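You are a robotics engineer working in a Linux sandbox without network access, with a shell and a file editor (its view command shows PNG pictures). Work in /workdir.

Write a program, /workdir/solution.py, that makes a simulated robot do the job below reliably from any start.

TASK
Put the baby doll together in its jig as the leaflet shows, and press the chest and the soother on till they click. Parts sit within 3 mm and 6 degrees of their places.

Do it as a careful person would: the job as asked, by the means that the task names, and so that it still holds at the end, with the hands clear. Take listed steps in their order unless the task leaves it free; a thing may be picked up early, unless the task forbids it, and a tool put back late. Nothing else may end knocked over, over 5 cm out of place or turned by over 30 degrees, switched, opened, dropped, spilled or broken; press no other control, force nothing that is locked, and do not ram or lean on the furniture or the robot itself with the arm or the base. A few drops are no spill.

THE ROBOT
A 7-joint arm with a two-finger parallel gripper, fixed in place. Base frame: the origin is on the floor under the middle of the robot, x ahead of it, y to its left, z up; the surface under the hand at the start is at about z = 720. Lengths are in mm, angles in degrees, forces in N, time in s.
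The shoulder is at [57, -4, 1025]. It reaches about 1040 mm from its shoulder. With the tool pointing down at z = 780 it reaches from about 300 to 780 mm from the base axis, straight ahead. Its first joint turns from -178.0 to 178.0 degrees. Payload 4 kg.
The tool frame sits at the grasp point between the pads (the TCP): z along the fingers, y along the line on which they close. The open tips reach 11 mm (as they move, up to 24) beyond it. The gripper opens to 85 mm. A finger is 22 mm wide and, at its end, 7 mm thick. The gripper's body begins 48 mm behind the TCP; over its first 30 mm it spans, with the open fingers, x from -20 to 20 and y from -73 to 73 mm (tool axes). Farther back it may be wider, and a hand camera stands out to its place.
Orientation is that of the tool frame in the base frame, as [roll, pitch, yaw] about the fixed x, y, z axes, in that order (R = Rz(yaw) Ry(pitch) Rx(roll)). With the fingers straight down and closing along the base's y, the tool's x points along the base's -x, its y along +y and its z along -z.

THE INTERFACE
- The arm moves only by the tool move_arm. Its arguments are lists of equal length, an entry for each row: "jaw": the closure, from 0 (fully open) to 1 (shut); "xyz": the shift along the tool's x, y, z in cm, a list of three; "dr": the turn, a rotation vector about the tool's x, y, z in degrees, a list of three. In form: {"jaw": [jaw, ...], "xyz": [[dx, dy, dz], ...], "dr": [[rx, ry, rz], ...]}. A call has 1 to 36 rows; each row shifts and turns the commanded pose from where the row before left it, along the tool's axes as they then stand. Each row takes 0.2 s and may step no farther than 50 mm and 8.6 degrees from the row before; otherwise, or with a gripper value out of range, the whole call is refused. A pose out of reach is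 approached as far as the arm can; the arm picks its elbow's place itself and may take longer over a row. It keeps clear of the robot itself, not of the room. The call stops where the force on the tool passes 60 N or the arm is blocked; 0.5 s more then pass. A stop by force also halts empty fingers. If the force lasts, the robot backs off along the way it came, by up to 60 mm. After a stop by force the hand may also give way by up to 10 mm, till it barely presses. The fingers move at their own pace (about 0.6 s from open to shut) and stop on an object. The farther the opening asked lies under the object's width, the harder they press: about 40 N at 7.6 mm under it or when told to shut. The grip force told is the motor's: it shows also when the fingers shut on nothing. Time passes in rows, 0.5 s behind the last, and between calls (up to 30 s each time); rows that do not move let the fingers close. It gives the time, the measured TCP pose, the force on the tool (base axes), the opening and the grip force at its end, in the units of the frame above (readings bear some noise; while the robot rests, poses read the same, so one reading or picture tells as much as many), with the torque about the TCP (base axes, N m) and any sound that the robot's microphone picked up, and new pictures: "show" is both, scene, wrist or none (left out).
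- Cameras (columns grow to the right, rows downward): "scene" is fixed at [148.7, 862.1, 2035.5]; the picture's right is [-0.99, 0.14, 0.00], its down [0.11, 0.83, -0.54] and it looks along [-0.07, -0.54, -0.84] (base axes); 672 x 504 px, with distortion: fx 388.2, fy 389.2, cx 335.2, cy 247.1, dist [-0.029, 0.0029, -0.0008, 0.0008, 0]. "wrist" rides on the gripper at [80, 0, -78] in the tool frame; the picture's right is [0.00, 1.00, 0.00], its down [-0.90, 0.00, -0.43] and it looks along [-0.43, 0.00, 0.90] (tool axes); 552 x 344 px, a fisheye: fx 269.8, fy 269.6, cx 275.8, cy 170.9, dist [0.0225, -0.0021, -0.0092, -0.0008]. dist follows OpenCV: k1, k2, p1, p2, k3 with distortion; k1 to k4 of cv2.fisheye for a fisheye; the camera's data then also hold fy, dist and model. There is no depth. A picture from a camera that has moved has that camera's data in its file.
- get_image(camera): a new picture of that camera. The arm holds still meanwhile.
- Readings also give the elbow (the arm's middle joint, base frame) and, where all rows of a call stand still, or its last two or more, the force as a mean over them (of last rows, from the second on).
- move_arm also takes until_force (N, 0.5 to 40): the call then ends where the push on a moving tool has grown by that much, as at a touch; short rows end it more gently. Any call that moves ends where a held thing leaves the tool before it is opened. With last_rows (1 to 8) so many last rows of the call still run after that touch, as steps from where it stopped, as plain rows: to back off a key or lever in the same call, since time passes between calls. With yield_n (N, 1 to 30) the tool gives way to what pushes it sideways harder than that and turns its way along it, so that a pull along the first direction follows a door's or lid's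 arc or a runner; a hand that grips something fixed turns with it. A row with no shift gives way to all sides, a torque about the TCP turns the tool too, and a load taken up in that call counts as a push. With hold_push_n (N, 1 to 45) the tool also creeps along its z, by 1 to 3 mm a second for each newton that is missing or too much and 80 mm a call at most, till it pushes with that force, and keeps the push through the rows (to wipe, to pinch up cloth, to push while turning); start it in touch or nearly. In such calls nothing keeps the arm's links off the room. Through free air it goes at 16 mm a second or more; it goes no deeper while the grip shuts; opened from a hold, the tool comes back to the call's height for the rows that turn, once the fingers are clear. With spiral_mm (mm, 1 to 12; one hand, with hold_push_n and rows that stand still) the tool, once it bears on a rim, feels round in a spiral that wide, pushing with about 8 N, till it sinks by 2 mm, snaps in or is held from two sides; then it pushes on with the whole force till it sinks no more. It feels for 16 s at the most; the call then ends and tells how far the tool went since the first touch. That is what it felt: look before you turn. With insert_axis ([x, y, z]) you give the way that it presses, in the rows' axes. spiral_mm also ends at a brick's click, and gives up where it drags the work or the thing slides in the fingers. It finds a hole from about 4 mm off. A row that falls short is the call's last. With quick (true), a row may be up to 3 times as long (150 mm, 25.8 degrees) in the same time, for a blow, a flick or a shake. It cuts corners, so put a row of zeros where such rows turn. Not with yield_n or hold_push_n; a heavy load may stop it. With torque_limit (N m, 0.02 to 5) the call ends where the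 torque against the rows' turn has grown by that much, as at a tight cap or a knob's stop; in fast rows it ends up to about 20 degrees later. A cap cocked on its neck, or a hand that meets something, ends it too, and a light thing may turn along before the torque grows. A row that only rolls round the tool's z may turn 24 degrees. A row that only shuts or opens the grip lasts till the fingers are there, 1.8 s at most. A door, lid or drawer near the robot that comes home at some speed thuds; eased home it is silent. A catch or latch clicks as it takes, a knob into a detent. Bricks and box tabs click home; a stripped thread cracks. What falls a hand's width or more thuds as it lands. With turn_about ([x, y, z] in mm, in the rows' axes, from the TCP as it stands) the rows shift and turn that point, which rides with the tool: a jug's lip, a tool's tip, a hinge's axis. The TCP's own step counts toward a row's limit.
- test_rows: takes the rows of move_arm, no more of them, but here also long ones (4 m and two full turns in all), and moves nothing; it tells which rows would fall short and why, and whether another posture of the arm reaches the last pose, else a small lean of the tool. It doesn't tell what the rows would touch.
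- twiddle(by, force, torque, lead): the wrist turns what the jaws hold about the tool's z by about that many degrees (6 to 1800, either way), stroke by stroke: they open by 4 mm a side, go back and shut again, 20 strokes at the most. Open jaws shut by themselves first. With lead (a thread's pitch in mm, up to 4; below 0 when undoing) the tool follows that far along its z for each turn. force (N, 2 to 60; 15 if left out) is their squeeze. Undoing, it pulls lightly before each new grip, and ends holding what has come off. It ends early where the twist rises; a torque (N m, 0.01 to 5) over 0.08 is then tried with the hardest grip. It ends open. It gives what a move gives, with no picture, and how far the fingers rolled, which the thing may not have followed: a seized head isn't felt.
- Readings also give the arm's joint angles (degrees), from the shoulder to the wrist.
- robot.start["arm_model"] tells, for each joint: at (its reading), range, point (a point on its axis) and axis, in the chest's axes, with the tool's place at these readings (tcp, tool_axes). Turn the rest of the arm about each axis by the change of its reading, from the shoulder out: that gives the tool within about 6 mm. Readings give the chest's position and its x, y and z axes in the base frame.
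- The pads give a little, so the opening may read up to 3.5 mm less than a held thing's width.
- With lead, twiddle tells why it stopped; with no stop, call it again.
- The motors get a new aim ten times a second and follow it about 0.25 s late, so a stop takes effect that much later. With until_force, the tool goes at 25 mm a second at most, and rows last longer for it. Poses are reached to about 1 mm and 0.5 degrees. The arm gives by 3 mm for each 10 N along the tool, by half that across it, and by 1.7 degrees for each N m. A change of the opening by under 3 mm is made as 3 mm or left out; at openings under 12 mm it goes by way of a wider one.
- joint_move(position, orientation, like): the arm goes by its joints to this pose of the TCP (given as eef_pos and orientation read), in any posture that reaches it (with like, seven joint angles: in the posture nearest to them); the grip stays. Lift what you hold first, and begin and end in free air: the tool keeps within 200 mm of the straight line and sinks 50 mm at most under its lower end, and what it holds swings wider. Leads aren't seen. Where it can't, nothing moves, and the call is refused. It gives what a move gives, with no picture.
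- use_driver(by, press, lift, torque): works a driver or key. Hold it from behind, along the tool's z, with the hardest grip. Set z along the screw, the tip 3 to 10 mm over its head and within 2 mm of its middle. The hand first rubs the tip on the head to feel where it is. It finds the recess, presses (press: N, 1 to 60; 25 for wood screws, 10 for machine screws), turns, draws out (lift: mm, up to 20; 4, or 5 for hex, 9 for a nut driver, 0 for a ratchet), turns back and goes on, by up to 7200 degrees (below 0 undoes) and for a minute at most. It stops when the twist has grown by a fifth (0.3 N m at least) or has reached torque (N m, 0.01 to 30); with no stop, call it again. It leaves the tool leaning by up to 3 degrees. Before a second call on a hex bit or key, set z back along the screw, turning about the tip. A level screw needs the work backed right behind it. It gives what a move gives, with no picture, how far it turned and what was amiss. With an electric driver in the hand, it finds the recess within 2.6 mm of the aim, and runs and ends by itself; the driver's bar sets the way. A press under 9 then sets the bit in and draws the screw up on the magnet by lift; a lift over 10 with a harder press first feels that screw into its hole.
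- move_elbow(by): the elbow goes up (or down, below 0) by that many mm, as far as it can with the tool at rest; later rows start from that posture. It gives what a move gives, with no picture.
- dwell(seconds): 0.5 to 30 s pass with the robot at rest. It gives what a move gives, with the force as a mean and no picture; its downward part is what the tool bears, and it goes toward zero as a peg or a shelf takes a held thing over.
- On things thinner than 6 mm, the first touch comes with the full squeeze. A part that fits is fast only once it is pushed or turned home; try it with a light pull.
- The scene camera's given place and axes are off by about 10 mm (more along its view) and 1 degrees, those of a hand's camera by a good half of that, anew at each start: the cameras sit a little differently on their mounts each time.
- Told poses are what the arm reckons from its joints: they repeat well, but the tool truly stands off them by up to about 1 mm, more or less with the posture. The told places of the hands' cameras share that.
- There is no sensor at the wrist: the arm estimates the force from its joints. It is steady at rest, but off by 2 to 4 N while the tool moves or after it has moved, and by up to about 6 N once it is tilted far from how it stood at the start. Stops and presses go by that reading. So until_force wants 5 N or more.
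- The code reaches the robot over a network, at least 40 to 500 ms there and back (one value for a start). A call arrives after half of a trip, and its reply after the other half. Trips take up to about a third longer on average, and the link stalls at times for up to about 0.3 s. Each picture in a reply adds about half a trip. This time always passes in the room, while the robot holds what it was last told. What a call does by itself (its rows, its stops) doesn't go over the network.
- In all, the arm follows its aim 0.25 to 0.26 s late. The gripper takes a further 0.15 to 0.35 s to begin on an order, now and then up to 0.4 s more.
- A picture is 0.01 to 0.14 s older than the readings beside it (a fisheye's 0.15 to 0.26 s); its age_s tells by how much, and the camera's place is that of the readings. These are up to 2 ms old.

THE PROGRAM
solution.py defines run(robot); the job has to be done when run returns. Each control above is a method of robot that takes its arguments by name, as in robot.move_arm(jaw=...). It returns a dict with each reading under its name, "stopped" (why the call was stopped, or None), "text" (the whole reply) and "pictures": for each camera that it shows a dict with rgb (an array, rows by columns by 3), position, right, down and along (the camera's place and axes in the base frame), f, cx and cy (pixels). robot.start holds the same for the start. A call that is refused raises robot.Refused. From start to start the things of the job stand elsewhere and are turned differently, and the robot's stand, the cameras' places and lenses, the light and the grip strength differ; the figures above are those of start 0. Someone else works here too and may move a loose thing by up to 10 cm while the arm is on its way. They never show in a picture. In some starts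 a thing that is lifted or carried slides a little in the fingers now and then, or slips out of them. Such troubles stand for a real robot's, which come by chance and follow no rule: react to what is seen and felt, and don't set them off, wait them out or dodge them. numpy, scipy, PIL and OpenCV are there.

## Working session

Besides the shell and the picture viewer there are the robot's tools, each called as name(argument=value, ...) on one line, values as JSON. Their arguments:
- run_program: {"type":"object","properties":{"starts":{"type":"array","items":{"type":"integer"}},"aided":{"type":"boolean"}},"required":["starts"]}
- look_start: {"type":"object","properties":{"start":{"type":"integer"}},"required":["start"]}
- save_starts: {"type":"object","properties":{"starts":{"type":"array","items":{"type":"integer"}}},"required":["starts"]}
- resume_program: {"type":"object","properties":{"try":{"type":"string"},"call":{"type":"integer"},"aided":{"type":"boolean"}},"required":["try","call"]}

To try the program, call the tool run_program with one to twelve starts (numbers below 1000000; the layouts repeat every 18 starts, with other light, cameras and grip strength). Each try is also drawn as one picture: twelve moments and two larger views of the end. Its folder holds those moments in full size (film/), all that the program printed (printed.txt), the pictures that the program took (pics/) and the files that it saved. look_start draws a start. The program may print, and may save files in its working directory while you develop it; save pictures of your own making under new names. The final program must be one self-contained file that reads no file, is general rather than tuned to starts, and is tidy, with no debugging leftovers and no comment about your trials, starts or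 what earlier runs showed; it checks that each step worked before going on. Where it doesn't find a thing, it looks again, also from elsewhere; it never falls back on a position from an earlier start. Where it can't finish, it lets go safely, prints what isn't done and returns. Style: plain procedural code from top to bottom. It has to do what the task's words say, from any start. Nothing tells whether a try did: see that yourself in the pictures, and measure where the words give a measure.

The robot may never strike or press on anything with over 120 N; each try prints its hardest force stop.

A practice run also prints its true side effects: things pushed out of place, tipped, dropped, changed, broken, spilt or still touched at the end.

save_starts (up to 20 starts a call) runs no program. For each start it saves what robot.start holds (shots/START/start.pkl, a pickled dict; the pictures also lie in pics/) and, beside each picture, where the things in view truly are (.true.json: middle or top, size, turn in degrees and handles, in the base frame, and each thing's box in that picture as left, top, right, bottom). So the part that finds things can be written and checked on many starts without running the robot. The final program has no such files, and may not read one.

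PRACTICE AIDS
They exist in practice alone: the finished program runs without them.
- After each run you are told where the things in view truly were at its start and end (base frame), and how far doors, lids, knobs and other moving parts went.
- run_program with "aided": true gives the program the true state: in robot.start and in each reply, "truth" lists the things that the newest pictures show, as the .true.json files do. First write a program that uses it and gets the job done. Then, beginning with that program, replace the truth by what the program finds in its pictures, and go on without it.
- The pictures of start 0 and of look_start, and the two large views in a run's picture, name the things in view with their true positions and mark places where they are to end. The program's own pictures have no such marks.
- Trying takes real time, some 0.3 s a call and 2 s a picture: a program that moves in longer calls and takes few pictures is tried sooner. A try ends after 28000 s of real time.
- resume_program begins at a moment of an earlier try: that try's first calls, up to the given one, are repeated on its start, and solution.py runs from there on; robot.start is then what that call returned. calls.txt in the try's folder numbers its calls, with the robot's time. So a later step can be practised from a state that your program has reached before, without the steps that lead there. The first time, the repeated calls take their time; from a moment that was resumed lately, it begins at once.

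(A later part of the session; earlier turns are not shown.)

```bash
cd /workdir && cat src/1_shapes.py src/2_vision.py
```

```text
"""Put the baby doll together in its jig, in the order of the leaflet.

The parts and the jig are described as sets of convex, coloured pieces. Their
outlines are fitted to the edges in the wrist camera's pictures, on the table,
in the fingers and in the doll. Lengths are in mm, angles in degrees.

The jig's frame lies on the table under the middle pad: x runs to the doll's
feet, y to its left, z up. Each part's frame is parallel to it once in place.
"""
import re
from functools import lru_cache
from itertools import product
from types import SimpleNamespace

import cv2
import numpy as np
from scipy.spatial import ConvexHull, cKDTree
from scipy.spatial.transform import Rotation

world = SimpleNamespace()


# ---------------------------------------------------------------- geometry

X_AXIS, Y_AXIS, Z_AXIS = np.eye(3)


def unit(v):
    v = np.asarray(v, float)
    return v / np.maximum(np.linalg.norm(v, axis=-1, keepdims=True), 1e-9)


def wrap(angle):
    return (angle + 180) % 360 - 180


def frame(position=(0, 0, 0), turn=(0, 0, 0)):
    """A 4 x 4 pose from a position and a rotation vector."""
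    pose = np.eye(4)
    pose[:3, :3] = cv2.Rodrigues(np.radians(np.asarray(turn, float)))[0]
    pose[:3, 3] = position
    return pose


def inverse(pose):
    back = np.eye(4)
    back[:3, :3] = pose[:3, :3].T
    back[:3, 3] = -pose[:3, 3] @ pose[:3, :3]
    return back


def apply(pose, points):
    return np.asarray(points, float) @ pose[:3, :3].T + pose[:3, 3]


def turn_of(pose):
    return Rotation.from_matrix(pose[:3, :3]).as_rotvec(degrees=True)


def shifted(pose, step):
    return frame(step) @ pose


def raised(pose, height):
    return shifted(pose, (0, 0, height))


def turned(pose, turn, pivot):
    return frame(pivot, turn) @ frame(-np.asarray(pivot)) @ pose


def turn_between(a, b):
    """The shortest turn that takes the direction a to the direction b."""
    axis = np.cross(a, b)
    return unit(axis) * np.degrees(np.arctan2(np.linalg.norm(axis), np.dot(a, b)))


def angle_between(a, b):
    return float(np.degrees(np.arccos(np.clip(np.dot(a, b), -1, 1))))


# ------------------------------------------------------------------ shapes

def box(x0, x1, y0, y1, z0, z1):
    return np.array(list(product((x0, x1), (y0, y1), (z0, z1))), float)


def ball(centre, radii, count=200):
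    k = np.arange(count) + 0.5
    z, angle = 1 - 2 * k / count, k * np.pi * (3 - 5 ** 0.5)
    ring = np.sqrt(1 - z * z)
    return np.add(centre, np.c_[ring * np.cos(angle), ring * np.sin(angle), z] * radii)


def lathe(origin, axis, *profile):
    """Circles round an axis, each given as (distance along it, radius)."""
    axis = unit(axis)
    u = unit(np.cross(axis, (0.3, 0.5, 0.8)))
    angle = np.linspace(0, 2 * np.pi, 32, endpoint=False)
    circle = np.outer(np.cos(angle), u) + np.outer(np.sin(angle), np.cross(axis, u))
    return np.vstack([origin + axis * along + circle * radius for along, radius in profile])


def corner(*profile):
    """A rounded corner of the doll's trunk, given as (height, radius) pairs."""
    angle = np.radians(np.linspace(0, 90, 7))
    return np.vstack([np.c_[27.8 + r * np.cos(angle), 18.8 + r * np.sin(angle), np.full(7, z)]
                      for z, r in profile])


def left_and_right(points):
    return [points, points * (1, -1, 1)]


def all_corners(points):
    return left_and_right(points) + left_and_right(points * (-1, 1, 1))


def piece(colour, *clouds):
    """The convex hull of point clouds, with the planes that bound it."""
    points = np.vstack(clouds)
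    hull = ConvexHull(points)
    points = points[hull.vertices]
    planes = np.unique(hull.equations.round(4), axis=0)
    if len(planes) > 120:
        normals = np.vstack([ball((0, 0, 0), 1, 110), np.eye(3), -np.eye(3)])
        planes = np.c_[normals, -(points @ normals.T).max(0)]
    low, high = points.min(0), points.max(0)
    return SimpleNamespace(colour=colour, points=points, planes=planes, low=low, high=high, centre=(low + high) / 2,
                           radius=np.linalg.norm(points - (low + high) / 2, axis=1).max())


def pieces(colour, clouds):
    return [piece(colour, cloud) for cloud in clouds]


def peg(height, axis, colour):
    origin = np.array((0, 0, height))
    return [piece(colour, lathe(origin, axis, (0, 6.3), (2, 6.3))),
            piece(colour, lathe(origin, axis, (2, 4), (13, 4)))]


def jig_shape():
    return ([piece("wood", box(-111.3, 127.1, -85.2, 85.2, 0, 4.6)),
             piece("pad", box(-29.8, 29.8, -21.9, 21.9, 4.6, 11.9)),
             piece("pad", box(-91.7, -51.9, -15.9, 15.9, 4.6, 6.2))]
            + pieces("pad", left_and_right(box(-65.6, -8.2, 35.2, 77.6, 4.6, 18.5)))
            + pieces("pad", left_and_right(box(46.1, 121.5, 3.1, 41.8, 4.6, 15.5)))
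            + pieces("fence", left_and_right(box(-1, 22, 30, 33, 4.6, 17)))
            + pieces("fence", [box(39, 42, -20, 20, 4.6, 17), box(-42, -39, -20, 20, 4.6, 17)])
            + pieces("clamp", [box(-132, -111, -12, 12, 0, 7), box(127, 148, -12, 12, 0, 7)]))


def back_shape():
    walls = [box(-27.8, 27.8, 25.5, 28.8, 4, 11.5), box(-17.3, 27.8, 25.5, 28.8, 11.5, 19.7),
             box(-28.5, -26.2, 25.5, 28.8, 11.5, 19.7), box(-37.8, -34.5, 4.5, 18.8, 11.5, 19.7),
             box(-8.5, 3, 22.2, 24.5, 3, 24), box(-33.1, -30.9, 9.2, 16.7, 3, 24)]
    ends = [box(-37.8, -34.5, -18.8, 18.8, 4, 11.5), box(34.5, 37.8, -18.8, 18.8, 4, 11.5),
            box(34.5, 37.8, -9.5, 9.5, 11.5, 19.7), box(31.4, 33.6, -5, 5, 3, 24)]
    rings = [lathe(np.array((x, y, 0)), Z_AXIS, (10.3, r), (10.6, r))
             for x, y, r in ((-12.2, 0, 15.5), (15.2, 11.3, 10.5), (15.2, -11.3, 10.5))]
    return ([piece("green", *all_corners(corner((0.5, 6), (1.7, 8.8), (4.5, 10))))]
            + pieces("green", all_corners(corner((4, 10), (19, 10), (19.7, 9.4), (19.7, 6.7))))
            + pieces("green", [w for wall in walls for w in left_and_right(wall)] + ends)
            + pieces("ring", rings))


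def chest_shape():
    lid = corner((0, 9.9), (11.6, 9.9), (13.4, 9.3), (14.8, 7.3), (15.6, 3.8))
    collar = lathe(np.zeros(3), Z_AXIS, (15.5, 1), (15.8, 1)) * (9.3, 10.2, 1) + (-26.2, 10, 0)
    buttons = [lathe(np.array((x, 0, 0)), Z_AXIS, (15.5, 2.8), (16.5, 2.8)) for x in (-9.1, 4.9, 18.8)]
    return [piece("green", *all_corners(lid))] + pieces("cream", left_and_right(collar) + buttons)


def right_leg_shape():
    hip, cuff = np.array((20.8, -0.1, 12)), np.array((39.9, -9, 10.5))
    knee = ball((49.2, -13, 10), 10.1)
    return peg(12, X_AXIS, "green") + [
        piece("green", ball(hip, 12.2), lathe(cuff, cuff - hip, (0, 11.05))),
        piece("skin", knee, lathe(cuff, cuff - hip, (0, 10.8))),
        piece("skin", knee, ball((77.7, -8.8, 7.3), 7.1)),
        piece("cream", ball((77.2, -9, 7.7), 7.9), ball((80.3, -10.1, 23.4), 7.3))]


def right_arm_shape():
    return peg(9, -Y_AXIS, "green") + [
        piece("green", ball((0, -17.8, 9), 9.2), ball((0.9, -30.3, 8.7), 9.1)),
        piece("skin", ball((2, -39.4, 8), 8.2), ball((-31.4, -46, 5.6), 5.2)),
        piece("skin", ball((-32.4, -44.3, 7.3), (6.4, 7, 7.1)), ball((-29.9, -39, 8.6), 4.2),
              ball((-36, -40.4, 10.4), 2.8), ball((-36.3, -48.4, 10.7), 2.5))]


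def head_shape():
    skull = np.vstack([ball((-44.2, 0, 26.7), (29.5, 26.4, 28.6), 700),
                       ball((-43.5, 0, 35.3), (25, 22.5, 20.7), 400),
                       ball((-29, 0, 33.5), (18.7, 20.8, 20.5), 400)])
    skull[:, 2] = np.maximum(skull[:, 2], 0)
    neck = lathe(np.array((0, 0, 21.3)), -X_AXIS, (8.5, 9.2), (18, 10.8))
    bumps = (left_and_right(ball((-29.3, 9.7, 42), 10.6))
             + left_and_right(ball((-37.5, 26.5, 25.7), (6.8, 2.5, 4.4), 100))
             + [ball((-35.7, 0, 55.3), 3.2, 60)])
    lips = lathe(np.array((-25.5, 0, 0)), Z_AXIS, (54, 5), (54.9, 5), (55.5, 4.2))
    return peg(21.3, -X_AXIS, "skin") + pieces("skin", [skull, neck] + bumps) + [piece("lips", lips)]


def upright(colour, *profile):
    return piece(colour, lathe(np.zeros(3), Z_AXIS, *profile))


def mirrored(shape):
    return [piece(p.colour, p.points * (1, -1, 1)) for p in shape]


SHAPES = {
    "jig": jig_shape(),
    "back": back_shape(),
    "weight": [upright("steel", (25, 8), (26, 7)), upright("mirror", (0, 7), (1, 8), (25, 8))],
    "drum": [upright("red", (0, 12), (1, 12.9), (25, 12.9), (26, 12))],
    "right leg": right_leg_shape(),
    "left leg": mirrored(right_leg_shape()),
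    "right arm": right_arm_shape(),
    "left arm": mirrored(right_arm_shape()),
    "head": head_shape(),
    "chest": chest_shape(),
    "soother": [upright("pink", (0.2, 2.1), (4, 2.2)), upright("pink", (3.9, 5), (5.1, 6.9), (6.5, 7)),
                upright("pink", (6, 6), (15, 5.8), (16, 5))],
}
POINTS = {kind: np.vstack([p.points for p in shape]) for kind, shape in SHAPES.items()}
MIDDLE = {kind: (points.min(0) + points.max(0)) / 2 for kind, points in POINTS.items()}
RADIUS = {kind: np.linalg.norm(points - MIDDLE[kind], axis=1).max() for kind, points in POINTS.items()}
ROUND = ("weight", "drum", "soother")


def body(kind, pose):
    return SimpleNamespace(kind=kind, shape=SHAPES[kind], pose=pose, known=False, level=False, placed=False)


def middle(thing):
    return apply(thing.pose, MIDDLE[thing.kind])


def tilt_of(pose):
    return angle_between(pose[:3, 2], Z_AXIS)


def tip_reach(width):
    """How far the finger tips reach beyond the TCP at an opening."""
    return np.sqrt(57.5 ** 2 - (width / 2 - 5.5) ** 2) - 33.3


@lru_cache(maxsize=None)
def hand_shape(width):
    """The gripper and its camera in the tool's frame."""
    y, z = width / 2, tip_reach(width)
    finger = [box(-11, 11, y, y + 7.5, z - 37.5, z),
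              np.vstack([box(-8.5, 8.5, y + 6, y + 13, z - 8, z - 7),
                         box(-13.5, 13.5, y + 6, y + 26, z - 39, z - 38)]),
              np.vstack([box(-19.5, 19.5, y + 2, y + 38, z - 46, z - 38), box(-19.5, 19.5, 8, 73, -79, -62)])]
    housing = [box(-20, 20, -42, 42, -79, -48), lathe(np.zeros(3), -Z_AXIS, (78, 42), (260, 48)),
               box(40, 103, -25, 25, -120, -84)]
    return pieces("hand", [c for cloud in finger for c in left_and_right(cloud)] + housing)


# The fully open finger pads as they look from the camera.
OPEN_PADS = pieces("hand", left_and_right(box(-10.9, 8.5, 42.6, 49, -26, 11.7)))


# ---------------------------------------------------------------- pictures

# Hues as log(red / green), log(blue / green) and their spread, with the table's blue as reference.
HUES = {"table": (-0.235, 0.235, 0.09), "green": (-0.36, -0.05, 0.14), "skin": (0.18, -0.11, 0.11),
        "wood": (0.26, -0.27, 0.12), "pad": (0.0, -0.01, 0.08), "cream": (0.0, -0.01, 0.09),
        "steel": (0.0, 0.0, 0.13), "red": (0.85, -0.1, 0.3), "pink": (0.42, 0.16, 0.18), "lips": (0.48, 0.0, 0.17)}
PALETTE = ("table", "wood", "fence", "pad", "clamp", "green", "ring", "skin", "cream", "lips", "red", "pink",
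           "mirror", "steel", "hand")
UNFITTED = ("fence", "clamp", "hand")


def hue_of(rgb):
    log = np.log(np.maximum(rgb, 0) + 6)
    return log[..., 0] - log[..., 1], log[..., 2] - log[..., 1]


def likeness(hue, colour):
    a, b, spread = HUES[colour]
    return 1 / (1 + (((hue[0] - a) ** 2 + (hue[1] - b) ** 2) / (1.5 * spread ** 2)) ** 2)


def white_balance(rgb):
    """Gains for the channels that give the table, the bluest large surface, its reference hue."""
    hues = np.stack(hue_of(cv2.blur(rgb, (4, 4))[::4, ::4].astype(float)), -1).reshape(-1, 2)
    blueness = hues[:, 1] - hues[:, 0]
    centre = np.median(hues[blueness > np.percentile(blueness, 75)], axis=0)
    for _ in range(4):
        centre = np.median(hues[np.argsort(np.linalg.norm(hues - centre, axis=1))[:len(hues) // 4]], axis=0)
    red, blue = np.exp(HUES["table"][:2] - centre)
    return np.float32((red, 1, blue))


def tool_of(reply):
    pose = frame(reply["eef_pos"])
    pose[:3, :3] = Rotation.from_euler("xyz", reply["orientation"], degrees=True).as_matrix()
    return pose


def keep_picture(reply):
    picture = SimpleNamespace(image=reply["pictures"]["wrist"]["rgb"] * world.gains,
                              tool=tool_of(reply), width=reply["width"], clear=None, hand=None)
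    world.pictures = world.pictures[-29:] + [picture]
    return picture


def told_mount(reply):
    """The wrist camera's pose on the tool, as the robot tells it."""
    data = reply["pictures"]["wrist"]
    camera = frame(data["position"])
    camera[:3, :3] = Rotation.from_matrix(np.c_[data["right"], data["down"], data["along"]]).as_matrix()
    return inverse(tool_of(reply)) @ camera


def camera_of(picture):
    return picture.tool @ world.mount


def hand_in(picture):
    return SimpleNamespace(kind="hand", shape=hand_shape(round(picture.width))[:-2], pose=picture.tool)


def pixels(rays):
    """Where rays, given in the camera's axes, fall in the fisheye picture."""
    lens = world.lens
    side = np.hypot(rays[..., 0], rays[..., 1]) + 1e-9
    angle = np.arctan2(side, rays[..., 2])
    scale = angle * np.polyval([*lens["dist"][::-1], 1], np.minimum(angle, 1.3) ** 2) / side
    return np.stack([lens["f"] * rays[..., 0] * scale + lens["cx"],
                     lens["fy"] * rays[..., 1] * scale + lens["cy"]], -1).astype(np.float32)


def ray_of(picture, pixel):
    lens = world.lens
    flat = (np.asarray(pixel) - (lens["cx"], lens["cy"])) / (lens["f"], lens["fy"])
    angle = bent = np.linalg.norm(flat)
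    for _ in range(8):
        angle = bent / np.polyval([*lens["dist"][::-1], 1], angle ** 2)
    return camera_of(picture)[:3, :3] @ np.r_[unit(flat) * np.sin(angle), np.cos(angle)]


def project(picture, points):
    return pixels(apply(inverse(camera_of(picture)), points))


def in_view(uv, border=6):
    height, width = world.lens["rgb"].shape[:2]
    u, v = uv[..., 0], uv[..., 1]
    return ((u > border) & (u < width - border) & (v > border) & (v < height - border)
            & (np.hypot(u - width / 2, v - height / 2) < 0.52 * width - border))


def sample(image, uv, method=cv2.INTER_LINEAR):
    """Read an image at pixel positions that are laid out in any array."""
    flat = uv.reshape(-1, 2)
    table = np.resize(flat, (len(flat) // 1000 + 1, 1000, 2))
    values = cv2.remap(image, table, None, method)
    return values.reshape(-1, *image.shape[2:])[:len(flat)].reshape(*uv.shape[:-1], *image.shape[2:])


# ----------------------------------------------------- fitting of outlines

def depths(part, eye, rays):
    """How far rays from the eye go until they enter a piece; infinite where they miss it."""
    result = np.full(len(rays), np.inf)
    offset = part.centre - eye
    near = offset @ offset - (rays @ offset) ** 2 < part.radius ** 2
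    if near.any():
        slope = rays[near] @ part.planes[:, :3].T
        t = -(part.planes[:, :3] @ eye + part.planes[:, 3]) / np.where(slope == 0, 1e-9, slope)
        enter, leave = np.where(slope < 0, t, -np.inf).max(1), np.where(slope >= 0, t, np.inf).min(1)
        result[near] = np.where((enter < leave) & (enter > 0), enter, np.inf)
    return result


def rim(part, eye, spacing):
    """Points on a piece's outline as seen from the eye, with their outward normals."""
    offsets = part.points - eye
    ahead = unit(part.centre - eye)
    u = unit(np.cross(ahead, (0.3, 0.5, 0.8)))
    flat = np.c_[offsets @ u, offsets @ np.cross(ahead, u)] / np.maximum(offsets @ ahead, 1)[:, None]
    first = cv2.convexHull(flat.astype(np.float32), returnPoints=False)[:, 0]
    second = np.roll(first, -1)
    ends = np.r_[0, np.cumsum(np.linalg.norm(flat[second] - flat[first], axis=1))] * world.lens["f"]
    along = np.arange(spacing / 2, min(ends[-1], 4000), spacing)
    k = np.searchsorted(ends, along) - 1
    a, b = offsets[first[k]], offsets[second[k]]
    share = ((along - ends[k]) / (ends[k + 1] - ends[k]))[:, None]
    normals = unit(np.cross(a, b))
    return eye + a + (b - a) * share, -normals * np.sign(normals @ ahead)[:, None]


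def outline(thing, picture, others, spacing):
    """The visible outline of a body: points, normals and the colour inside."""
    camera = camera_of(picture)
    eye = camera[:3, 3]
    own_eye = apply(inverse(thing.pose), eye)
    seen = [p for p in thing.shape if p.colour not in UNFITTED]
    rims = [rim(p, own_eye, spacing) for p in seen]
    owner = np.concatenate([np.full(len(r[0]), id(p)) for p, r in zip(seen, rims)])
    colours = np.concatenate([np.full(len(r[0]), p.colour, "U8") for p, r in zip(seen, rims)])
    points = apply(thing.pose, np.vstack([r[0] for r in rims]))
    normals = np.vstack([r[1] for r in rims]) @ thing.pose[:3, :3].T
    distance = np.linalg.norm(points - eye, axis=1)
    rays = (points - eye) / distance[:, None]
    keep = in_view(pixels(rays @ camera[:3, :3]))
    for other in [thing, hand_in(picture)] + [o for o in others if o is not thing]:
        local_eye = apply(inverse(other.pose), eye)
        for margin in (0.3, 2.5) if other is thing else (-1, 2.5):
            k = np.flatnonzero(keep)
            local = (rays[k] + normals[k] * margin / world.lens["f"]) @ other.pose[:3, :3]
            for part in other.shape:
                depth = depths(part, local_eye, local)
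                hit = np.flatnonzero(np.isfinite(depth))
                j = k[hit]
                hidden = (depth[hit] < distance[j] - 0.3) | (colours[j] == part.colour)
                keep[j[hidden & ((owner[j] != id(part)) | (other is not thing))]] = False
    return points[keep], normals[keep], colours[keep]


def profiles(picture, points, normals, steps):
    """The picture's colours across an outline, at steps given in pixels."""
    camera = camera_of(picture)
    rays = unit(points - camera[:3, 3])[:, None] + normals[:, None] * steps[:, None] / world.lens["f"]
    return sample(picture.image, pixels(rays @ camera[:3, :3]), cv2.INTER_CUBIC)


def boundary(profile, colours, inner, outer):
    """How much the colours at inner and outer steps look like a piece's boundary, from 0 to 1."""
    result = np.zeros(profile[:, inner, 0].shape)
    for colour in set(colours):
        rows = profile[colours == colour]
        if colour == "mirror":
            value = 0.5
        elif colour == "ring":
            value = np.clip(4 * (rows[:, inner, 1] / (rows[:, outer, 1] + 5) - 1), 0, 1)
        else:
            like = likeness(hue_of(rows), colour)
            value = like[:, inner] * (1 - (0.6 if colour == "steel" else 0.9) * like[:, outer])
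        result[colours == colour] = value
    return result


def find_edges(picture, points, normals, colours, span):
    """For each outline point, how many pixels further out the picture has its edge (NaN: nowhere)."""
    if not len(points):
        return np.zeros(0)
    steps = np.arange(-span - 3, span + 3.1, 0.5)
    profile = profiles(picture, points, normals, steps)
    change = profile[:, 2:] - profile[:, :-2]
    grey = change.mean(-1, keepdims=True)
    slope = cv2.blur(np.sqrt(grey[..., 0] ** 2 + 4 * ((change - grey) ** 2).mean(-1)), (3, 1))
    before, peak, after = slope[:, 3:-5], slope[:, 4:-4], slope[:, 5:-3]
    gate = boundary(profile, colours, slice(2, -8), slice(9, -1))
    gate[(peak < before) | (peak <= after) | (peak < 4) | (gate < 0.2)] = 0
    steps = steps[5:-5]
    best = np.arange(len(points)), (np.minimum(peak, 25) * gate / (1 + (steps / span) ** 2)).argmax(1)
    bend = np.minimum(before[best] - 2 * peak[best] + after[best], -1e-6)
    return np.where(gate[best] > 0, steps[best[1]] + 0.25 * (before[best] - after[best]) / bend, np.nan)


def robust_step(rates, gaps, span, stiffness, drift):
    """The change of parameters that closes the gaps, against a spring that is stretched by drift."""
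    found = np.isfinite(gaps)
    rates, gaps = rates[found], gaps[found]
    step = np.zeros(len(drift))
    for scale in (span, span / 2, span / 4, span / 5, span / 5):
        weighted = rates.T / (1 + ((gaps - rates @ step) / scale) ** 2)
        step = np.linalg.solve(weighted @ rates + stiffness, weighted @ gaps - stiffness @ drift)
    return step


def edge_rates(points, normals, eye, pivot):
    """Pixels by which outline points move per mm of shift and per degree of turn about the pivot."""
    scale = world.lens["f"] / np.linalg.norm(points - eye, axis=1)[:, None]
    return np.c_[normals, np.radians(np.cross(points - pivot, normals))] * scale


def fit(thing, pictures, slack, others=(), spans=(7, 4, 2.5, 2), axes=np.eye(3), spacing=2.0):
    """Move a body onto its edges in the pictures; gives the share of its outline that matches.

    slack tells how far it is likely to be off: three shifts and three turns along the given axes.
    """
    basis = np.kron(np.eye(2), axes)
    stiffness = basis @ np.diag(1 / np.square(slack)) @ basis.T
    drift = np.zeros(6)
    for span in spans:
        pivot, rates, gaps = middle(thing), [], []
        for picture in pictures:
            points, normals, colours = outline(thing, picture, others, spacing)
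            gaps.append(find_edges(picture, points, normals, colours, span))
            rates.append(edge_rates(points, normals, camera_of(picture)[:3, 3], pivot))
        rates, gaps = np.vstack(rates), np.concatenate(gaps)
        step = robust_step(rates, gaps, span, stiffness, drift)
        thing.pose = shifted(turned(thing.pose, step[3:], pivot), step[:3])
        drift += step
    return np.sum(abs(gaps - rates @ step) < 1.0) / max(len(gaps), 12)


def finger_edges(picture):
    """Outline points on the inner sides and the ends of the fully open finger pads."""
    rims = [rim(pad, world.mount[:3, 3], 2.0) for pad in OPEN_PADS]
    points, normals = (np.vstack(arrays) for arrays in zip(*rims))
    keep = (points[:, 2] > -14) & (abs(points[:, 1]) < np.where(points[:, 2] > 11.5, 48, 43)) & (picture.width > 84)
    return apply(picture.tool, points[keep]), normals[keep] @ picture.tool[:3, :3].T, np.full(keep.sum(), "steel")


def calibrate(pictures, spans):
    """Fit the jig's pose and the camera's true seat on the tool to the edges of jig and fingers."""
    stiffness = np.diag(1 / np.square([50, 50, 20, 0.002, 0.002, 20, 6, 6, 6, 1, 1, 1]))
    drift = np.zeros(12)
    for span in spans:
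        pivot, rates, gaps = middle(world.jig), [], []
        for picture in pictures:
            eye, to_tool = camera_of(picture)[:3, 3], np.kron(np.eye(2), picture.tool[:3, :3])
            for on_jig, (points, normals, colours) in enumerate((finger_edges(picture),
                                                                 outline(world.jig, picture, everything(), 4.0))):
                gaps.append(find_edges(picture, points, normals, colours, span if on_jig else 2 * span))
                rates.append(np.c_[on_jig * edge_rates(points, normals, eye, pivot),
                                   -edge_rates(points, normals, eye, eye) @ to_tool])
        rates, gaps = np.vstack(rates), np.concatenate(gaps)
        step = robust_step(rates, gaps, span, stiffness, drift)
        world.jig.pose = shifted(turned(world.jig.pose, step[3:6], pivot), step[:3])
        world.mount = shifted(turned(world.mount, step[9:], world.mount[:3, 3]), step[6:9])
        drift += step
    return np.sum(abs(gaps - rates @ step) < 1.0) / max(len(gaps), 100)


def stencil(picture, things, margin=0):
    """For each pixel the colour's index in PALETTE of the body that it shows; 0 where there is none."""
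    camera = camera_of(picture)
    drawn = []
    for thing in things:
        eye = apply(inverse(thing.pose), camera[:3, 3])
        for part in thing.shape:
            points = apply(thing.pose, rim(part, eye, 4.0)[0])
            if len(points) > 2:
                drawn.append((points[:, 2].max(), PALETTE.index(part.colour), project(picture, points)))
    mask = np.zeros(picture.image.shape[:2], np.uint8)
    for _, index, uv in sorted(drawn, key=lambda d: d[0]):
        cv2.fillPoly(mask, [np.round(uv * 8).astype(np.int32)], index, shift=3)
    return cv2.dilate(mask, np.ones((2 * margin + 1,) * 2, np.uint8))


def hidden_by_hand(picture):
    if picture.hand is None:
        picture.hand = stencil(picture, [hand_in(picture)], 4) > 0
    return picture.hand


def shares(picture):
    """For each colour, how likely each pixel is to show it."""
    hue = hue_of(cv2.GaussianBlur(picture.image, (0, 0), 0.7))
    likes = {colour: likeness(hue, colour) for colour in ("table", "green", "skin", "wood", "pad", "red", "pink")}
    total = sum(like ** 2 for like in likes.values()) + 0.03
    share = {colour: np.float32(like ** 2 / total) for colour, like in likes.items()}
    return {**share, **{colour: np.float32(likeness(hue, colour)) for colour in ("steel", "lips")}}
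```

```bash
cd /workdir && cat src/3_motion.py src/4_space.py src/5_looking.py
```

```text
# --------------------------------------------------------------- the arm

TOOL_DOWN = frame(turn=(180, 0, 0))
TRAVEL_HEIGHT, TRAVEL_RADIUS = 124, 710


def tool_pose(position, heading, lean=0.0):
    """The tool with its camera towards the heading; a positive lean lifts the camera's side."""
    return frame(position, (0, 0, heading)) @ TOOL_DOWN @ frame(turn=(0, lean, 0))


def heading_and_tilt(pose):
    tilt = turn_between(-Z_AXIS, pose[:3, 2])
    side = frame(turn=-tilt)[:3, :3] @ pose[:3, 0]
    return np.degrees(np.arctan2(side[1], side[0])), tilt


def azimuth(point):
    x, y = (point - world.arm.points[0])[:2]
    return np.degrees(np.arctan2(y, x))


def read_arm(reply):
    model = reply["arm_model"]
    chest = frame(reply["chest position"])
    chest[:3, :3] = np.transpose(reply["chest axes"])
    tool = frame(model["tcp"])
    tool[:3, :3] = np.transpose(model["tool_axes"])
    points, tool = apply(chest, model["point"]), chest @ tool
    links = np.linalg.norm(points[3] - points[1]) + np.linalg.norm(points[5] - points[3])
    return SimpleNamespace(home=np.array(model["at"]), limits=np.array(model["range"]), points=points,
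                           axes=unit(model["axis"]) @ chest[:3, :3].T, tool=tool, links=links,
                           wrist=apply(inverse(tool), points[5]))


def forward(joints):
    """The tool's pose at these joint angles, and the arm's Jacobian."""
    arm = world.arm
    turn, shift, axes, points = np.eye(3), np.zeros(3), np.zeros((7, 3)), np.zeros((7, 3))
    for k, angle in enumerate(np.radians(joints - arm.home)):
        axes[k], points[k] = turn @ arm.axes[k], turn @ arm.points[k] + shift
        turn = turn @ cv2.Rodrigues(arm.axes[k] * angle)[0]
        shift = points[k] - turn @ arm.points[k]
    pose = frame(shift)
    pose[:3, :3] = turn
    pose = pose @ arm.tool
    return pose, np.vstack([np.cross(axes, pose[:3, 3] - points).T / 300, axes.T])


def within_reach(pose, share=0.985):
    return np.linalg.norm(apply(pose, world.arm.wrist) - world.arm.points[1]) < share * world.arm.links


def follow(joints, path, room=5.0):
    """The joint angles after the tool has gone along a path; None if it nears a limit or a singularity."""
    for goal in path:
        if joints is None or not within_reach(goal, 0.99):
            return None
        before = joints
        for _ in range(2):
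            pose, jacobian = forward(joints)
            error = np.r_[(goal - pose)[:3, 3] / 300, cv2.Rodrigues(goal[:3, :3] @ pose[:3, :3].T)[0][:, 0]]
            solved = np.linalg.solve(jacobian @ jacobian.T + 1e-5 * np.eye(6), error)
            joints = joints + np.degrees(jacobian.T @ solved)
        low, high = world.arm.limits.T
        if min((joints - low).min(), (high - joints).min()) < room or abs(joints - before).max() > 25:
            return None
    return joints


def line(start, end, laps=0, step=30.0, turn_from=0.0):
    """Poses on the straight way. laps adds full turns; the turn begins after the share turn_from."""
    (first, first_tilt), (last, last_tilt) = heading_and_tilt(start), heading_and_tilt(end)
    swing, way = wrap(last - first) + 360 * laps, (end - start)[:3, 3]
    turning = abs(swing) / (1 - turn_from) + np.linalg.norm(last_tilt - first_tilt)
    count = int(max(np.linalg.norm(way) / step, turning / 7.5)) + 1
    return [frame(start[:3, 3] + way * s, first_tilt + (last_tilt - first_tilt) * s)
            @ tool_pose((0, 0, 0), first + swing * max(s - turn_from, 0) / (1 - turn_from))
            for s in np.arange(1, count + 1) / count]


def laps_between(joints, start, end):
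    """The ways round that the last joint may allow, the shorter first."""
    swing = wrap(heading_and_tilt(end)[0] - heading_and_tilt(start)[0])
    final = joints[6] + swing - wrap(azimuth(end[:3, 3]) - azimuth(start[:3, 3]))
    return [laps for laps in (0, -int(np.sign(swing))) if abs(final + 360 * laps) < 215]


def postures(pose):
    """Joint angles that hold the tool at the pose, with the elbow on top or swung to a side."""
    bearing = azimuth(pose[:3, 3])
    roll = wrap(heading_and_tilt(pose)[0] - bearing)
    for swivel in (0, 35, -35):
        seed = np.array((bearing + 0.6 * swivel, 48, swivel, 75, -0.8 * swivel, 58,
                         np.clip(roll + 0.8 * swivel, -150, 150)))
        joints = follow(seed, line(forward(seed)[0], pose, step=45), room=7)
        if joints is not None:
            yield joints


def awkward(joints):
    """Whether the elbow has swung far to a side or the wrist has flipped."""
    return abs(joints[2]) > 75 or abs(joints[4]) > 100


def joints_now():
    return np.array(world.reply["joint angles"])


def tool_now():
    return tool_of(world.reply)


def table_height():
    return world.jig.pose[2, 3]


def send(path, width=None, rest=0, **options):
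    """Run the tool through poses. Rows build on the commanded pose, which world.aim keeps track of."""
    if width is not None:
        world.jaw = float(np.clip(1 - width / 85, 0, 1))
    poses = [world.aim]
    for pose in path:
        poses += line(poses[-1], pose, step=49)
    rows = [inverse(a) @ b for a, b in zip(poses, poses[1:])] + [np.eye(4)] * rest
    for first in range(0, len(rows), 36):
        batch = rows[first:first + 36]
        world.reply = world.robot.move_arm(jaw=[world.jaw] * len(batch),
                                           xyz=[(row[:3, 3] / 10).tolist() for row in batch],
                                           dr=[turn_of(row).tolist() for row in batch], **options)
        for sound in re.findall(r"snap|click|pop", "".join(re.findall(r"heard:.*", world.reply["text"]))):
            world.clicked = sound != "pop"
        if world.reply["stopped"]:
            world.aim = tool_now()
            if "until_force" in options and "changed by as much" in world.reply["stopped"]:
                way = unit((poses[-1] - poses[0])[:3, 3])
                world.aim = shifted(poses[-1], way * (way @ (world.aim - poses[-1])[:3, 3]))
            return False
    world.aim = poses[-1]
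    return True


def move(pose, step=30.0, **options):
    return send(line(world.aim, pose, step=step), **options)


def set_opening(width):
    send([], width, rest=4)


def trim_aim():
    """In free air the tool stands at its commanded pose, but for the joints' friction."""
    error = tool_now() @ inverse(world.aim)
    offset = (tool_now() - world.aim)[:3, 3]
    if np.linalg.norm(offset) > 1.8 or np.linalg.norm(turn_of(error)) > 0.6:
        world.aim = tool_now()
    else:
        world.aim = shifted(world.aim, 0.3 * offset)


def take_picture():
    """A picture with the arm at rest."""
    send([], rest=1, show="wrist")
    trim_aim()
    return keep_picture(world.reply)


def outward(point):
    return unit((point - world.arm.points[0]) * (1, 1, 0))


def drawn_in(pose):
    """The pose, moved towards the robot as far as its reach requires."""
    for _ in range(60):
        if within_reach(pose, 0.98):
            break
        pose = shifted(pose, -5 * outward(pose[:3, 3]))
    return pose


def aloft(pose):
    """The pose, lifted so that the whole hand is at travel height."""
    return raised(pose, max(table_height() + TRAVEL_HEIGHT - corners(hand_shape(85), pose)[:, 2].min(), 0))


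def way_up(pose):
    """A path up to travel height, and then inwards until it is well within the arm's sweep."""
    top = drawn_in(aloft(pose))
    beyond = np.linalg.norm((top[:3, 3] - world.arm.points[0])[:2]) - TRAVEL_RADIUS
    return line(pose, top) + (line(top, shifted(top, -beyond * outward(top[:3, 3]))) if beyond > 0 else [])


def way_to(start, joints, pose):
    """A path for the empty hand over everything on the table, and the joint angles at its end."""
    up, (first_down, *down) = way_up(start), way_up(pose)[::-1]
    for laps in laps_between(joints, up[-1], first_down):
        path = up + [aloft(across) for across in line(up[-1], first_down, laps, step=45)] + down + [pose]
        end = follow(joints, path, room=3)
        if end is not None:
            return path, end
    return None, None


def ways_of_standing(pose):
    """Joint angles for a pose: those that the present posture leads to, then others."""
    joints = way_to(world.aim, joints_now(), pose)[1]
    if joints is not None and not awkward(joints):
        yield joints
    yield from postures(pose)


def change_posture(pose, joints):
    """Take up another posture, high over the near side of the table, from which the pose is reached."""
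    def station(tool):
        bearing = np.radians(azimuth(pose[:3, 3]))
        spot = world.arm.points[0] + 500 * np.array((np.cos(bearing), np.sin(bearing), 0))
        return tool_pose((*spot[:2], table_height() + 230), heading_and_tilt(tool)[0])

    send(way_up(world.aim))
    retreat = line(world.aim, station(world.aim), step=45)
    while retreat and follow(joints_now(), retreat, room=1) is None:
        retreat.pop()
    send(retreat)
    goal = station(pose)
    like = follow(joints, way_up(pose) + line(way_up(pose)[-1], goal), room=-20)
    like = next(postures(goal), joints) if like is None else like
    euler = Rotation.from_matrix(goal[:3, :3]).as_euler("xyz", degrees=True)
    try:
        world.reply = world.robot.joint_move(position=goal[:3, 3].tolist(), orientation=euler.tolist(),
                                             like=np.clip(like, *world.arm.limits.T).tolist())
    except world.robot.Refused:
        return
    world.aim = tool_now()


def travel(pose, joints, width):
    """Take the empty hand to a pose, in about the posture given; tells whether it got there."""
    trim_aim()
    path, end = way_to(world.aim, joints_now(), pose)
    if path is None or abs(end - joints).max() > 15:
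        change_posture(pose, joints)
        path, end = way_to(world.aim, joints_now(), pose)
    if path is None or not send(path, width):
        return False
    return np.linalg.norm((tool_now() - pose)[:3, 3]) < 8


# -------------------------------------------------------------- free space

UNSEEN_CELL, UNSEEN_COUNT, UNSEEN_TOP = 10.0, 120, 300.0


def plane(centre, count, cell):
    """A level, square grid of points with count cells on each side of the centre."""
    steps = np.arange(-count, count + 1) * cell
    return np.stack([*np.meshgrid(steps, steps), np.zeros((len(steps),) * 2)], -1) + centre


def from_above(thing, points):
    """The height of a body's upper side over these points, and its colour's index in PALETTE there."""
    eye = middle(thing) + (0, 0, 1e4)
    rays = unit(points.reshape(-1, 3) - eye)
    own_eye, own_rays = apply(inverse(thing.pose), eye), rays @ thing.pose[:3, :3]
    depth = np.array([depths(part, own_eye, own_rays) for part in thing.shape])
    colours = np.array([PALETTE.index(part.colour) for part in thing.shape])[depth.argmin(0)]
    heights = np.maximum(eye[2] + depth.min(0) * rays[:, 2], -1e3)
    return heights.reshape(points.shape[:-1]), (colours * (heights > -1e3)).reshape(points.shape[:-1])


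def relief(thing, cell):
    """A body from straight above: a grid of surface points and their colours."""
    grid = plane(middle(thing), int((RADIUS[thing.kind] + 12) / cell), cell)
    grid[..., 2], colours = from_above(thing, grid)
    return grid, colours


def ground_at(points, things):
    return np.maximum(np.max([from_above(thing, points)[0] for thing in things], axis=0), table_height())


@lru_cache(maxsize=60)
def crest(kind, pose):
    """Points on a body's upper side: dense along its edges, sparse between them."""
    grid, colours = relief(body(kind, np.reshape(pose, (4, 4))), 1.0)
    height = grid[..., 2].astype(np.float32)
    keep = height - cv2.erode(height, np.ones((3, 3))) > 2
    keep[::4, ::4] = True
    return grid[keep & (colours > 0)]


def obstacles(things):
    return np.vstack([crest(thing.kind, tuple(thing.pose.flat)) for thing in things])


def everything(but=None):
    return [world.jig] + [part for part in world.parts if part.known and part is not but]


def loose_parts(but=None):
    return [part for part in everything(but)[1:] if not part.placed]


def corners(shape, pose):
    return apply(pose, np.vstack([part.points for part in shape]))


def clearance(shape, pose, cloud, least=12.0):
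    """The gap between the hand's shape and a cloud of obstacle points; negative where they overlap."""
    local = apply(inverse(pose), cloud)
    local = local[(local[:, 2] < max(part.high[2] for part in shape) + least) & (abs(local[:, 1]) < 100)]
    for part in shape:
        near = local[((local > part.low - least) & (local < part.high + least)).all(1)]
        if len(near):
            least = min(least, (near @ part.planes[:, :3].T + part.planes[:, 3]).max(1).min())
    return least


def seen_free(picture, points):
    """For each point, whether a picture shows the table or something known through it."""
    if picture.clear is None:
        clear = (shares(picture)["table"] > 0.5) | (stencil(picture, everything(), 4) > 0)
        picture.clear = cv2.erode(np.uint8(clear & ~hidden_by_hand(picture)), np.ones((3, 3)))
    uv = project(picture, points)
    return in_view(uv) & (sample(picture.clear, uv, cv2.INTER_NEAREST) > 0)


def map_free_space():
    """Lower the map of unseen space wherever the new pictures show it to be free."""
    grid = plane((0, 0, table_height()), UNSEEN_COUNT, UNSEEN_CELL)
    for picture in [picture for picture in world.pictures if picture.clear is None]:
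        for height in (0, 15, 35, 60, 90, 130, 180, 240):
            cells = world.unseen > height
            cells[cells] = seen_free(picture, grid[cells] + (0, 0, height))
            world.unseen[cells] = height


def cells_of(points):
    """The rows and columns of places in the map of unseen space."""
    cells = np.clip(np.round(points[..., :2] / UNSEEN_CELL).astype(int) + UNSEEN_COUNT, 0, 2 * UNSEEN_COUNT)
    return cells[..., 1], cells[..., 0]


def terrain(but, ceiling):
    """For each cell of the map, how high known things stand there, or unseen ones up to a ceiling."""
    cloud, heights = obstacles(everything(but)), np.minimum(world.unseen, ceiling)
    np.maximum.at(heights, cells_of(cloud), cloud[:, 2] - table_height())
    return heights


def blind_share(pose, width, ceiling=UNSEEN_TOP):
    """The share of the hand's corners that come near space, under a ceiling, which has not been seen free."""
    points = np.vstack([apply(pose, part.points[::len(part.points) // 8]) for part in hand_shape(width)])
    around = points + 12 * np.vstack([np.eye(3)[:2], -np.eye(3)[:2]])[:, None]
    return np.mean(np.minimum(world.unseen[cells_of(around)], ceiling) > points[:, 2] - table_height())


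def blind_tips(pose, width):
    """The share of the finger tips' outer corners that the last close views do not show to be free."""
    points = apply(pose, np.vstack(all_corners(np.array((11.5, width / 2 + 8.5, tip_reach(width))))))
    return np.mean(~np.any([seen_free(view, points) for view in world.views], axis=0))


# ----------------------------------------------------------------- looking

def view_poses(eye, target, heading):
    """Tool poses with the camera at the eye that show the target well, each with a cost."""
    joints, now = joints_now(), heading_and_tilt(world.aim)[0]
    for side, lean in product(range(-180, 180, 15), (0, 12, 25, 38, -12)):
        pose = tool_pose((0, 0, 0), side, lean)
        pose[:3, 3] = eye - apply(pose, world.mount[:3, 3])
        u, v = pixels(apply(inverse(pose @ world.mount), target)) - (world.lens["cx"], world.lens["cy"] - 25)
        if abs(u) < 130 and abs(v) < 75 and within_reach(pose):
            roll = wrap(side - azimuth(pose[:3, 3]))
            turn = abs(roll - joints[6]) / 3 if heading is None else abs(wrap(side - heading)) * 2
            yield (np.hypot(u / 2, v) + abs(lean) + turn + 2 * max(abs(roll) - 150, 0)
                   + abs(wrap(side - now)) / 10), pose


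def look(target, offset, heading=None, blind=300):
    """Take a picture of the target from about this offset; None if the arm cannot get there.

    The camera goes nearer to the robot where it is out of reach, and higher where something may be in the way."""
    map_free_space()
    cloud, hand = obstacles(everything()), hand_shape(85)
    for inward, up in sorted(product(range(0, 300, 40), (0, 25, 55, 90)), key=sum):
        eye = target + offset - inward * outward(target) + (0, 0, up)
        options = [(cost + blind * blind_share(pose, 85), pose) for cost, pose in view_poses(eye, target, heading)
                   if corners(hand, pose)[:, 2].min() > table_height() + 35
                   and not blind_share(pose, 85, TRAVEL_HEIGHT - 10)]
        options = [o for o in sorted(options, key=lambda o: o[0]) if clearance(hand, o[1], cloud) >= 12]
        for _, pose in options[:12]:
            joints = next(ways_of_standing(pose), None)
            if joints is not None:
                if travel(pose, joints, 85):
                    return take_picture()
                break
    return None


def edge_lines(image, faint):
    """For each pixel the direction of the edge there, as the cosine and sine of twice its angle."""
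    image = cv2.GaussianBlur(np.float32(image), (0, 0), 0.7)
    dx, dy = (np.atleast_3d(cv2.Sobel(image, -1, k, 1 - k, scale=0.125)) for k in (1, 0))
    lines = np.dstack([(dx * dx - dy * dy).sum(-1), 2 * (dx * dy).sum(-1)])
    return lines / (np.linalg.norm(lines, axis=-1, keepdims=True) + faint)


def overhead_map(pictures, layers, grid):
    """Merge layers of the pictures and their edges on a level grid, trusting near, steep views the most."""
    total, weights = 0, 1e-4
    for picture, layer in zip(pictures, layers):
        offsets = camera_of(picture)[:3, 3] - grid
        uv = project(picture, grid)
        weight = (offsets[..., 2] / np.linalg.norm(offsets, axis=-1)) ** 8 * (200 / offsets[..., 2]) ** 2
        weight *= in_view(uv) & (sample(np.uint8(hidden_by_hand(picture)), uv, cv2.INTER_NEAREST) == 0)
        flat = np.dstack([sample(layer, uv), edge_lines(sample(picture.image, uv), 30)])
        total, weights = total + flat * weight[..., None], weights + weight[..., None]
    return cv2.split(np.float32(total / weights))


def rotated(image, yaw):
    size = len(image)
    return cv2.warpAffine(np.float32(image), cv2.getRotationMatrix2D((size // 2,) * 2, -yaw, 1), (size, size))


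def correlate(layer, mask):
    return cv2.filter2D(layer, -1, mask, borderType=cv2.BORDER_CONSTANT)


def match(maps, masks, yaw, edges=None):
    """For each place, how well masks of a body's colours, and the first one's edge, agree with the maps."""
    terms = [correlate(layer, rotated(mask, yaw) / mask.sum()) for layer, mask in zip(maps, masks)]
    if edges is not None:
        lines = edge_lines(rotated(masks[0], yaw), 0.1)
        lines /= np.linalg.norm(lines, axis=-1).sum()
        terms += [correlate(edges[0], lines[..., 0]) + correlate(edges[1], lines[..., 1])] * 2
    return np.prod(np.maximum(terms, 0.02), axis=0) ** (1 / len(terms))


def surround(inside, cell):
    distance = cv2.distanceTransform(np.uint8(~inside), cv2.DIST_L2, 3) * cell
    return (distance > 3.5) & (distance < 11)


def find_jig(pictures):
    """Place the jig where the pictures agree best with it; gives that agreement."""
    grid = plane((0, 0, table_height() + 10), 250, 4.0)
    colours = relief(body("jig", frame()), 4.0)[1]
    names = ("wood", "pad", "table")
    maps = overhead_map(pictures, [np.dstack([shares(p)[n] for n in names]) for p in pictures], grid)
    masks = [colours == PALETTE.index("wood"), colours == PALETTE.index("pad"), surround(colours > 0, 4.0)]
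    yaws = range(0, 360, 5)
    scores = np.array([match(maps, masks, yaw) for yaw in yaws])
    turn, row, column = np.unravel_index(scores.argmax(), scores.shape)
    centre = frame((*grid[row, column, :2], table_height()), (0, 0, yaws[turn]))
    world.jig.pose = centre @ frame(MIDDLE["jig"] * (-1, -1, 0))
    return scores.max()


def locate_jig():
    """Find the jig, and from views all round it the true seat of the camera."""
    for bearing in (0, -30, 30, -60, 60):
        target = apply(frame(turn=(0, 0, bearing)), (640, 0, table_height()))
        look(target, (0, 0, 400) - 60 * outward(target), blind=0)
        if find_jig(world.pictures) < 0.5:
            continue
        fit(world.jig, world.pictures[-1:], (20, 20, 0.1, 0.01, 0.01, 5), spans=(12, 8, 4))
        centre, views = middle(world.jig), []
        for side, away, height in ((0, 20, 290), (70, 110, 230), (140, 30, 200), (-70, 30, 200), (-140, 120, 230)):
            heading = azimuth(centre) + side
            views.append(look(centre, apply(frame(turn=(0, 0, heading)), (away, 0, height)), heading, blind=0))
        if calibrate([view for view in views if view], (20, 16, 12, 8, 5, 3, 2, 2)) > 0.45:
            for picture in world.pictures:
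                picture.clear = picture.hand = None
            world.unseen[:] = UNSEEN_TOP
            return True
    return False


def views_round(point, offsets, blind=300):
    """Pictures of a point from offsets given as (out, to the side, up) as the robot sees it."""
    axes = np.array((outward(point), np.cross(Z_AXIS, outward(point)), Z_AXIS))
    return [view for view in (look(point, offset @ axes, blind=blind) for offset in offsets) if view]


def survey(spots):
    """Pictures from above of spots, given as (out, to the side) from the jig."""
    centre = middle(world.jig)
    axes = np.array((outward(centre), np.cross(Z_AXIS, outward(centre))))
    return [view for spot in spots for view in views_round(centre + spot @ axes, [(0, 0, 290)], blind=0)]
```

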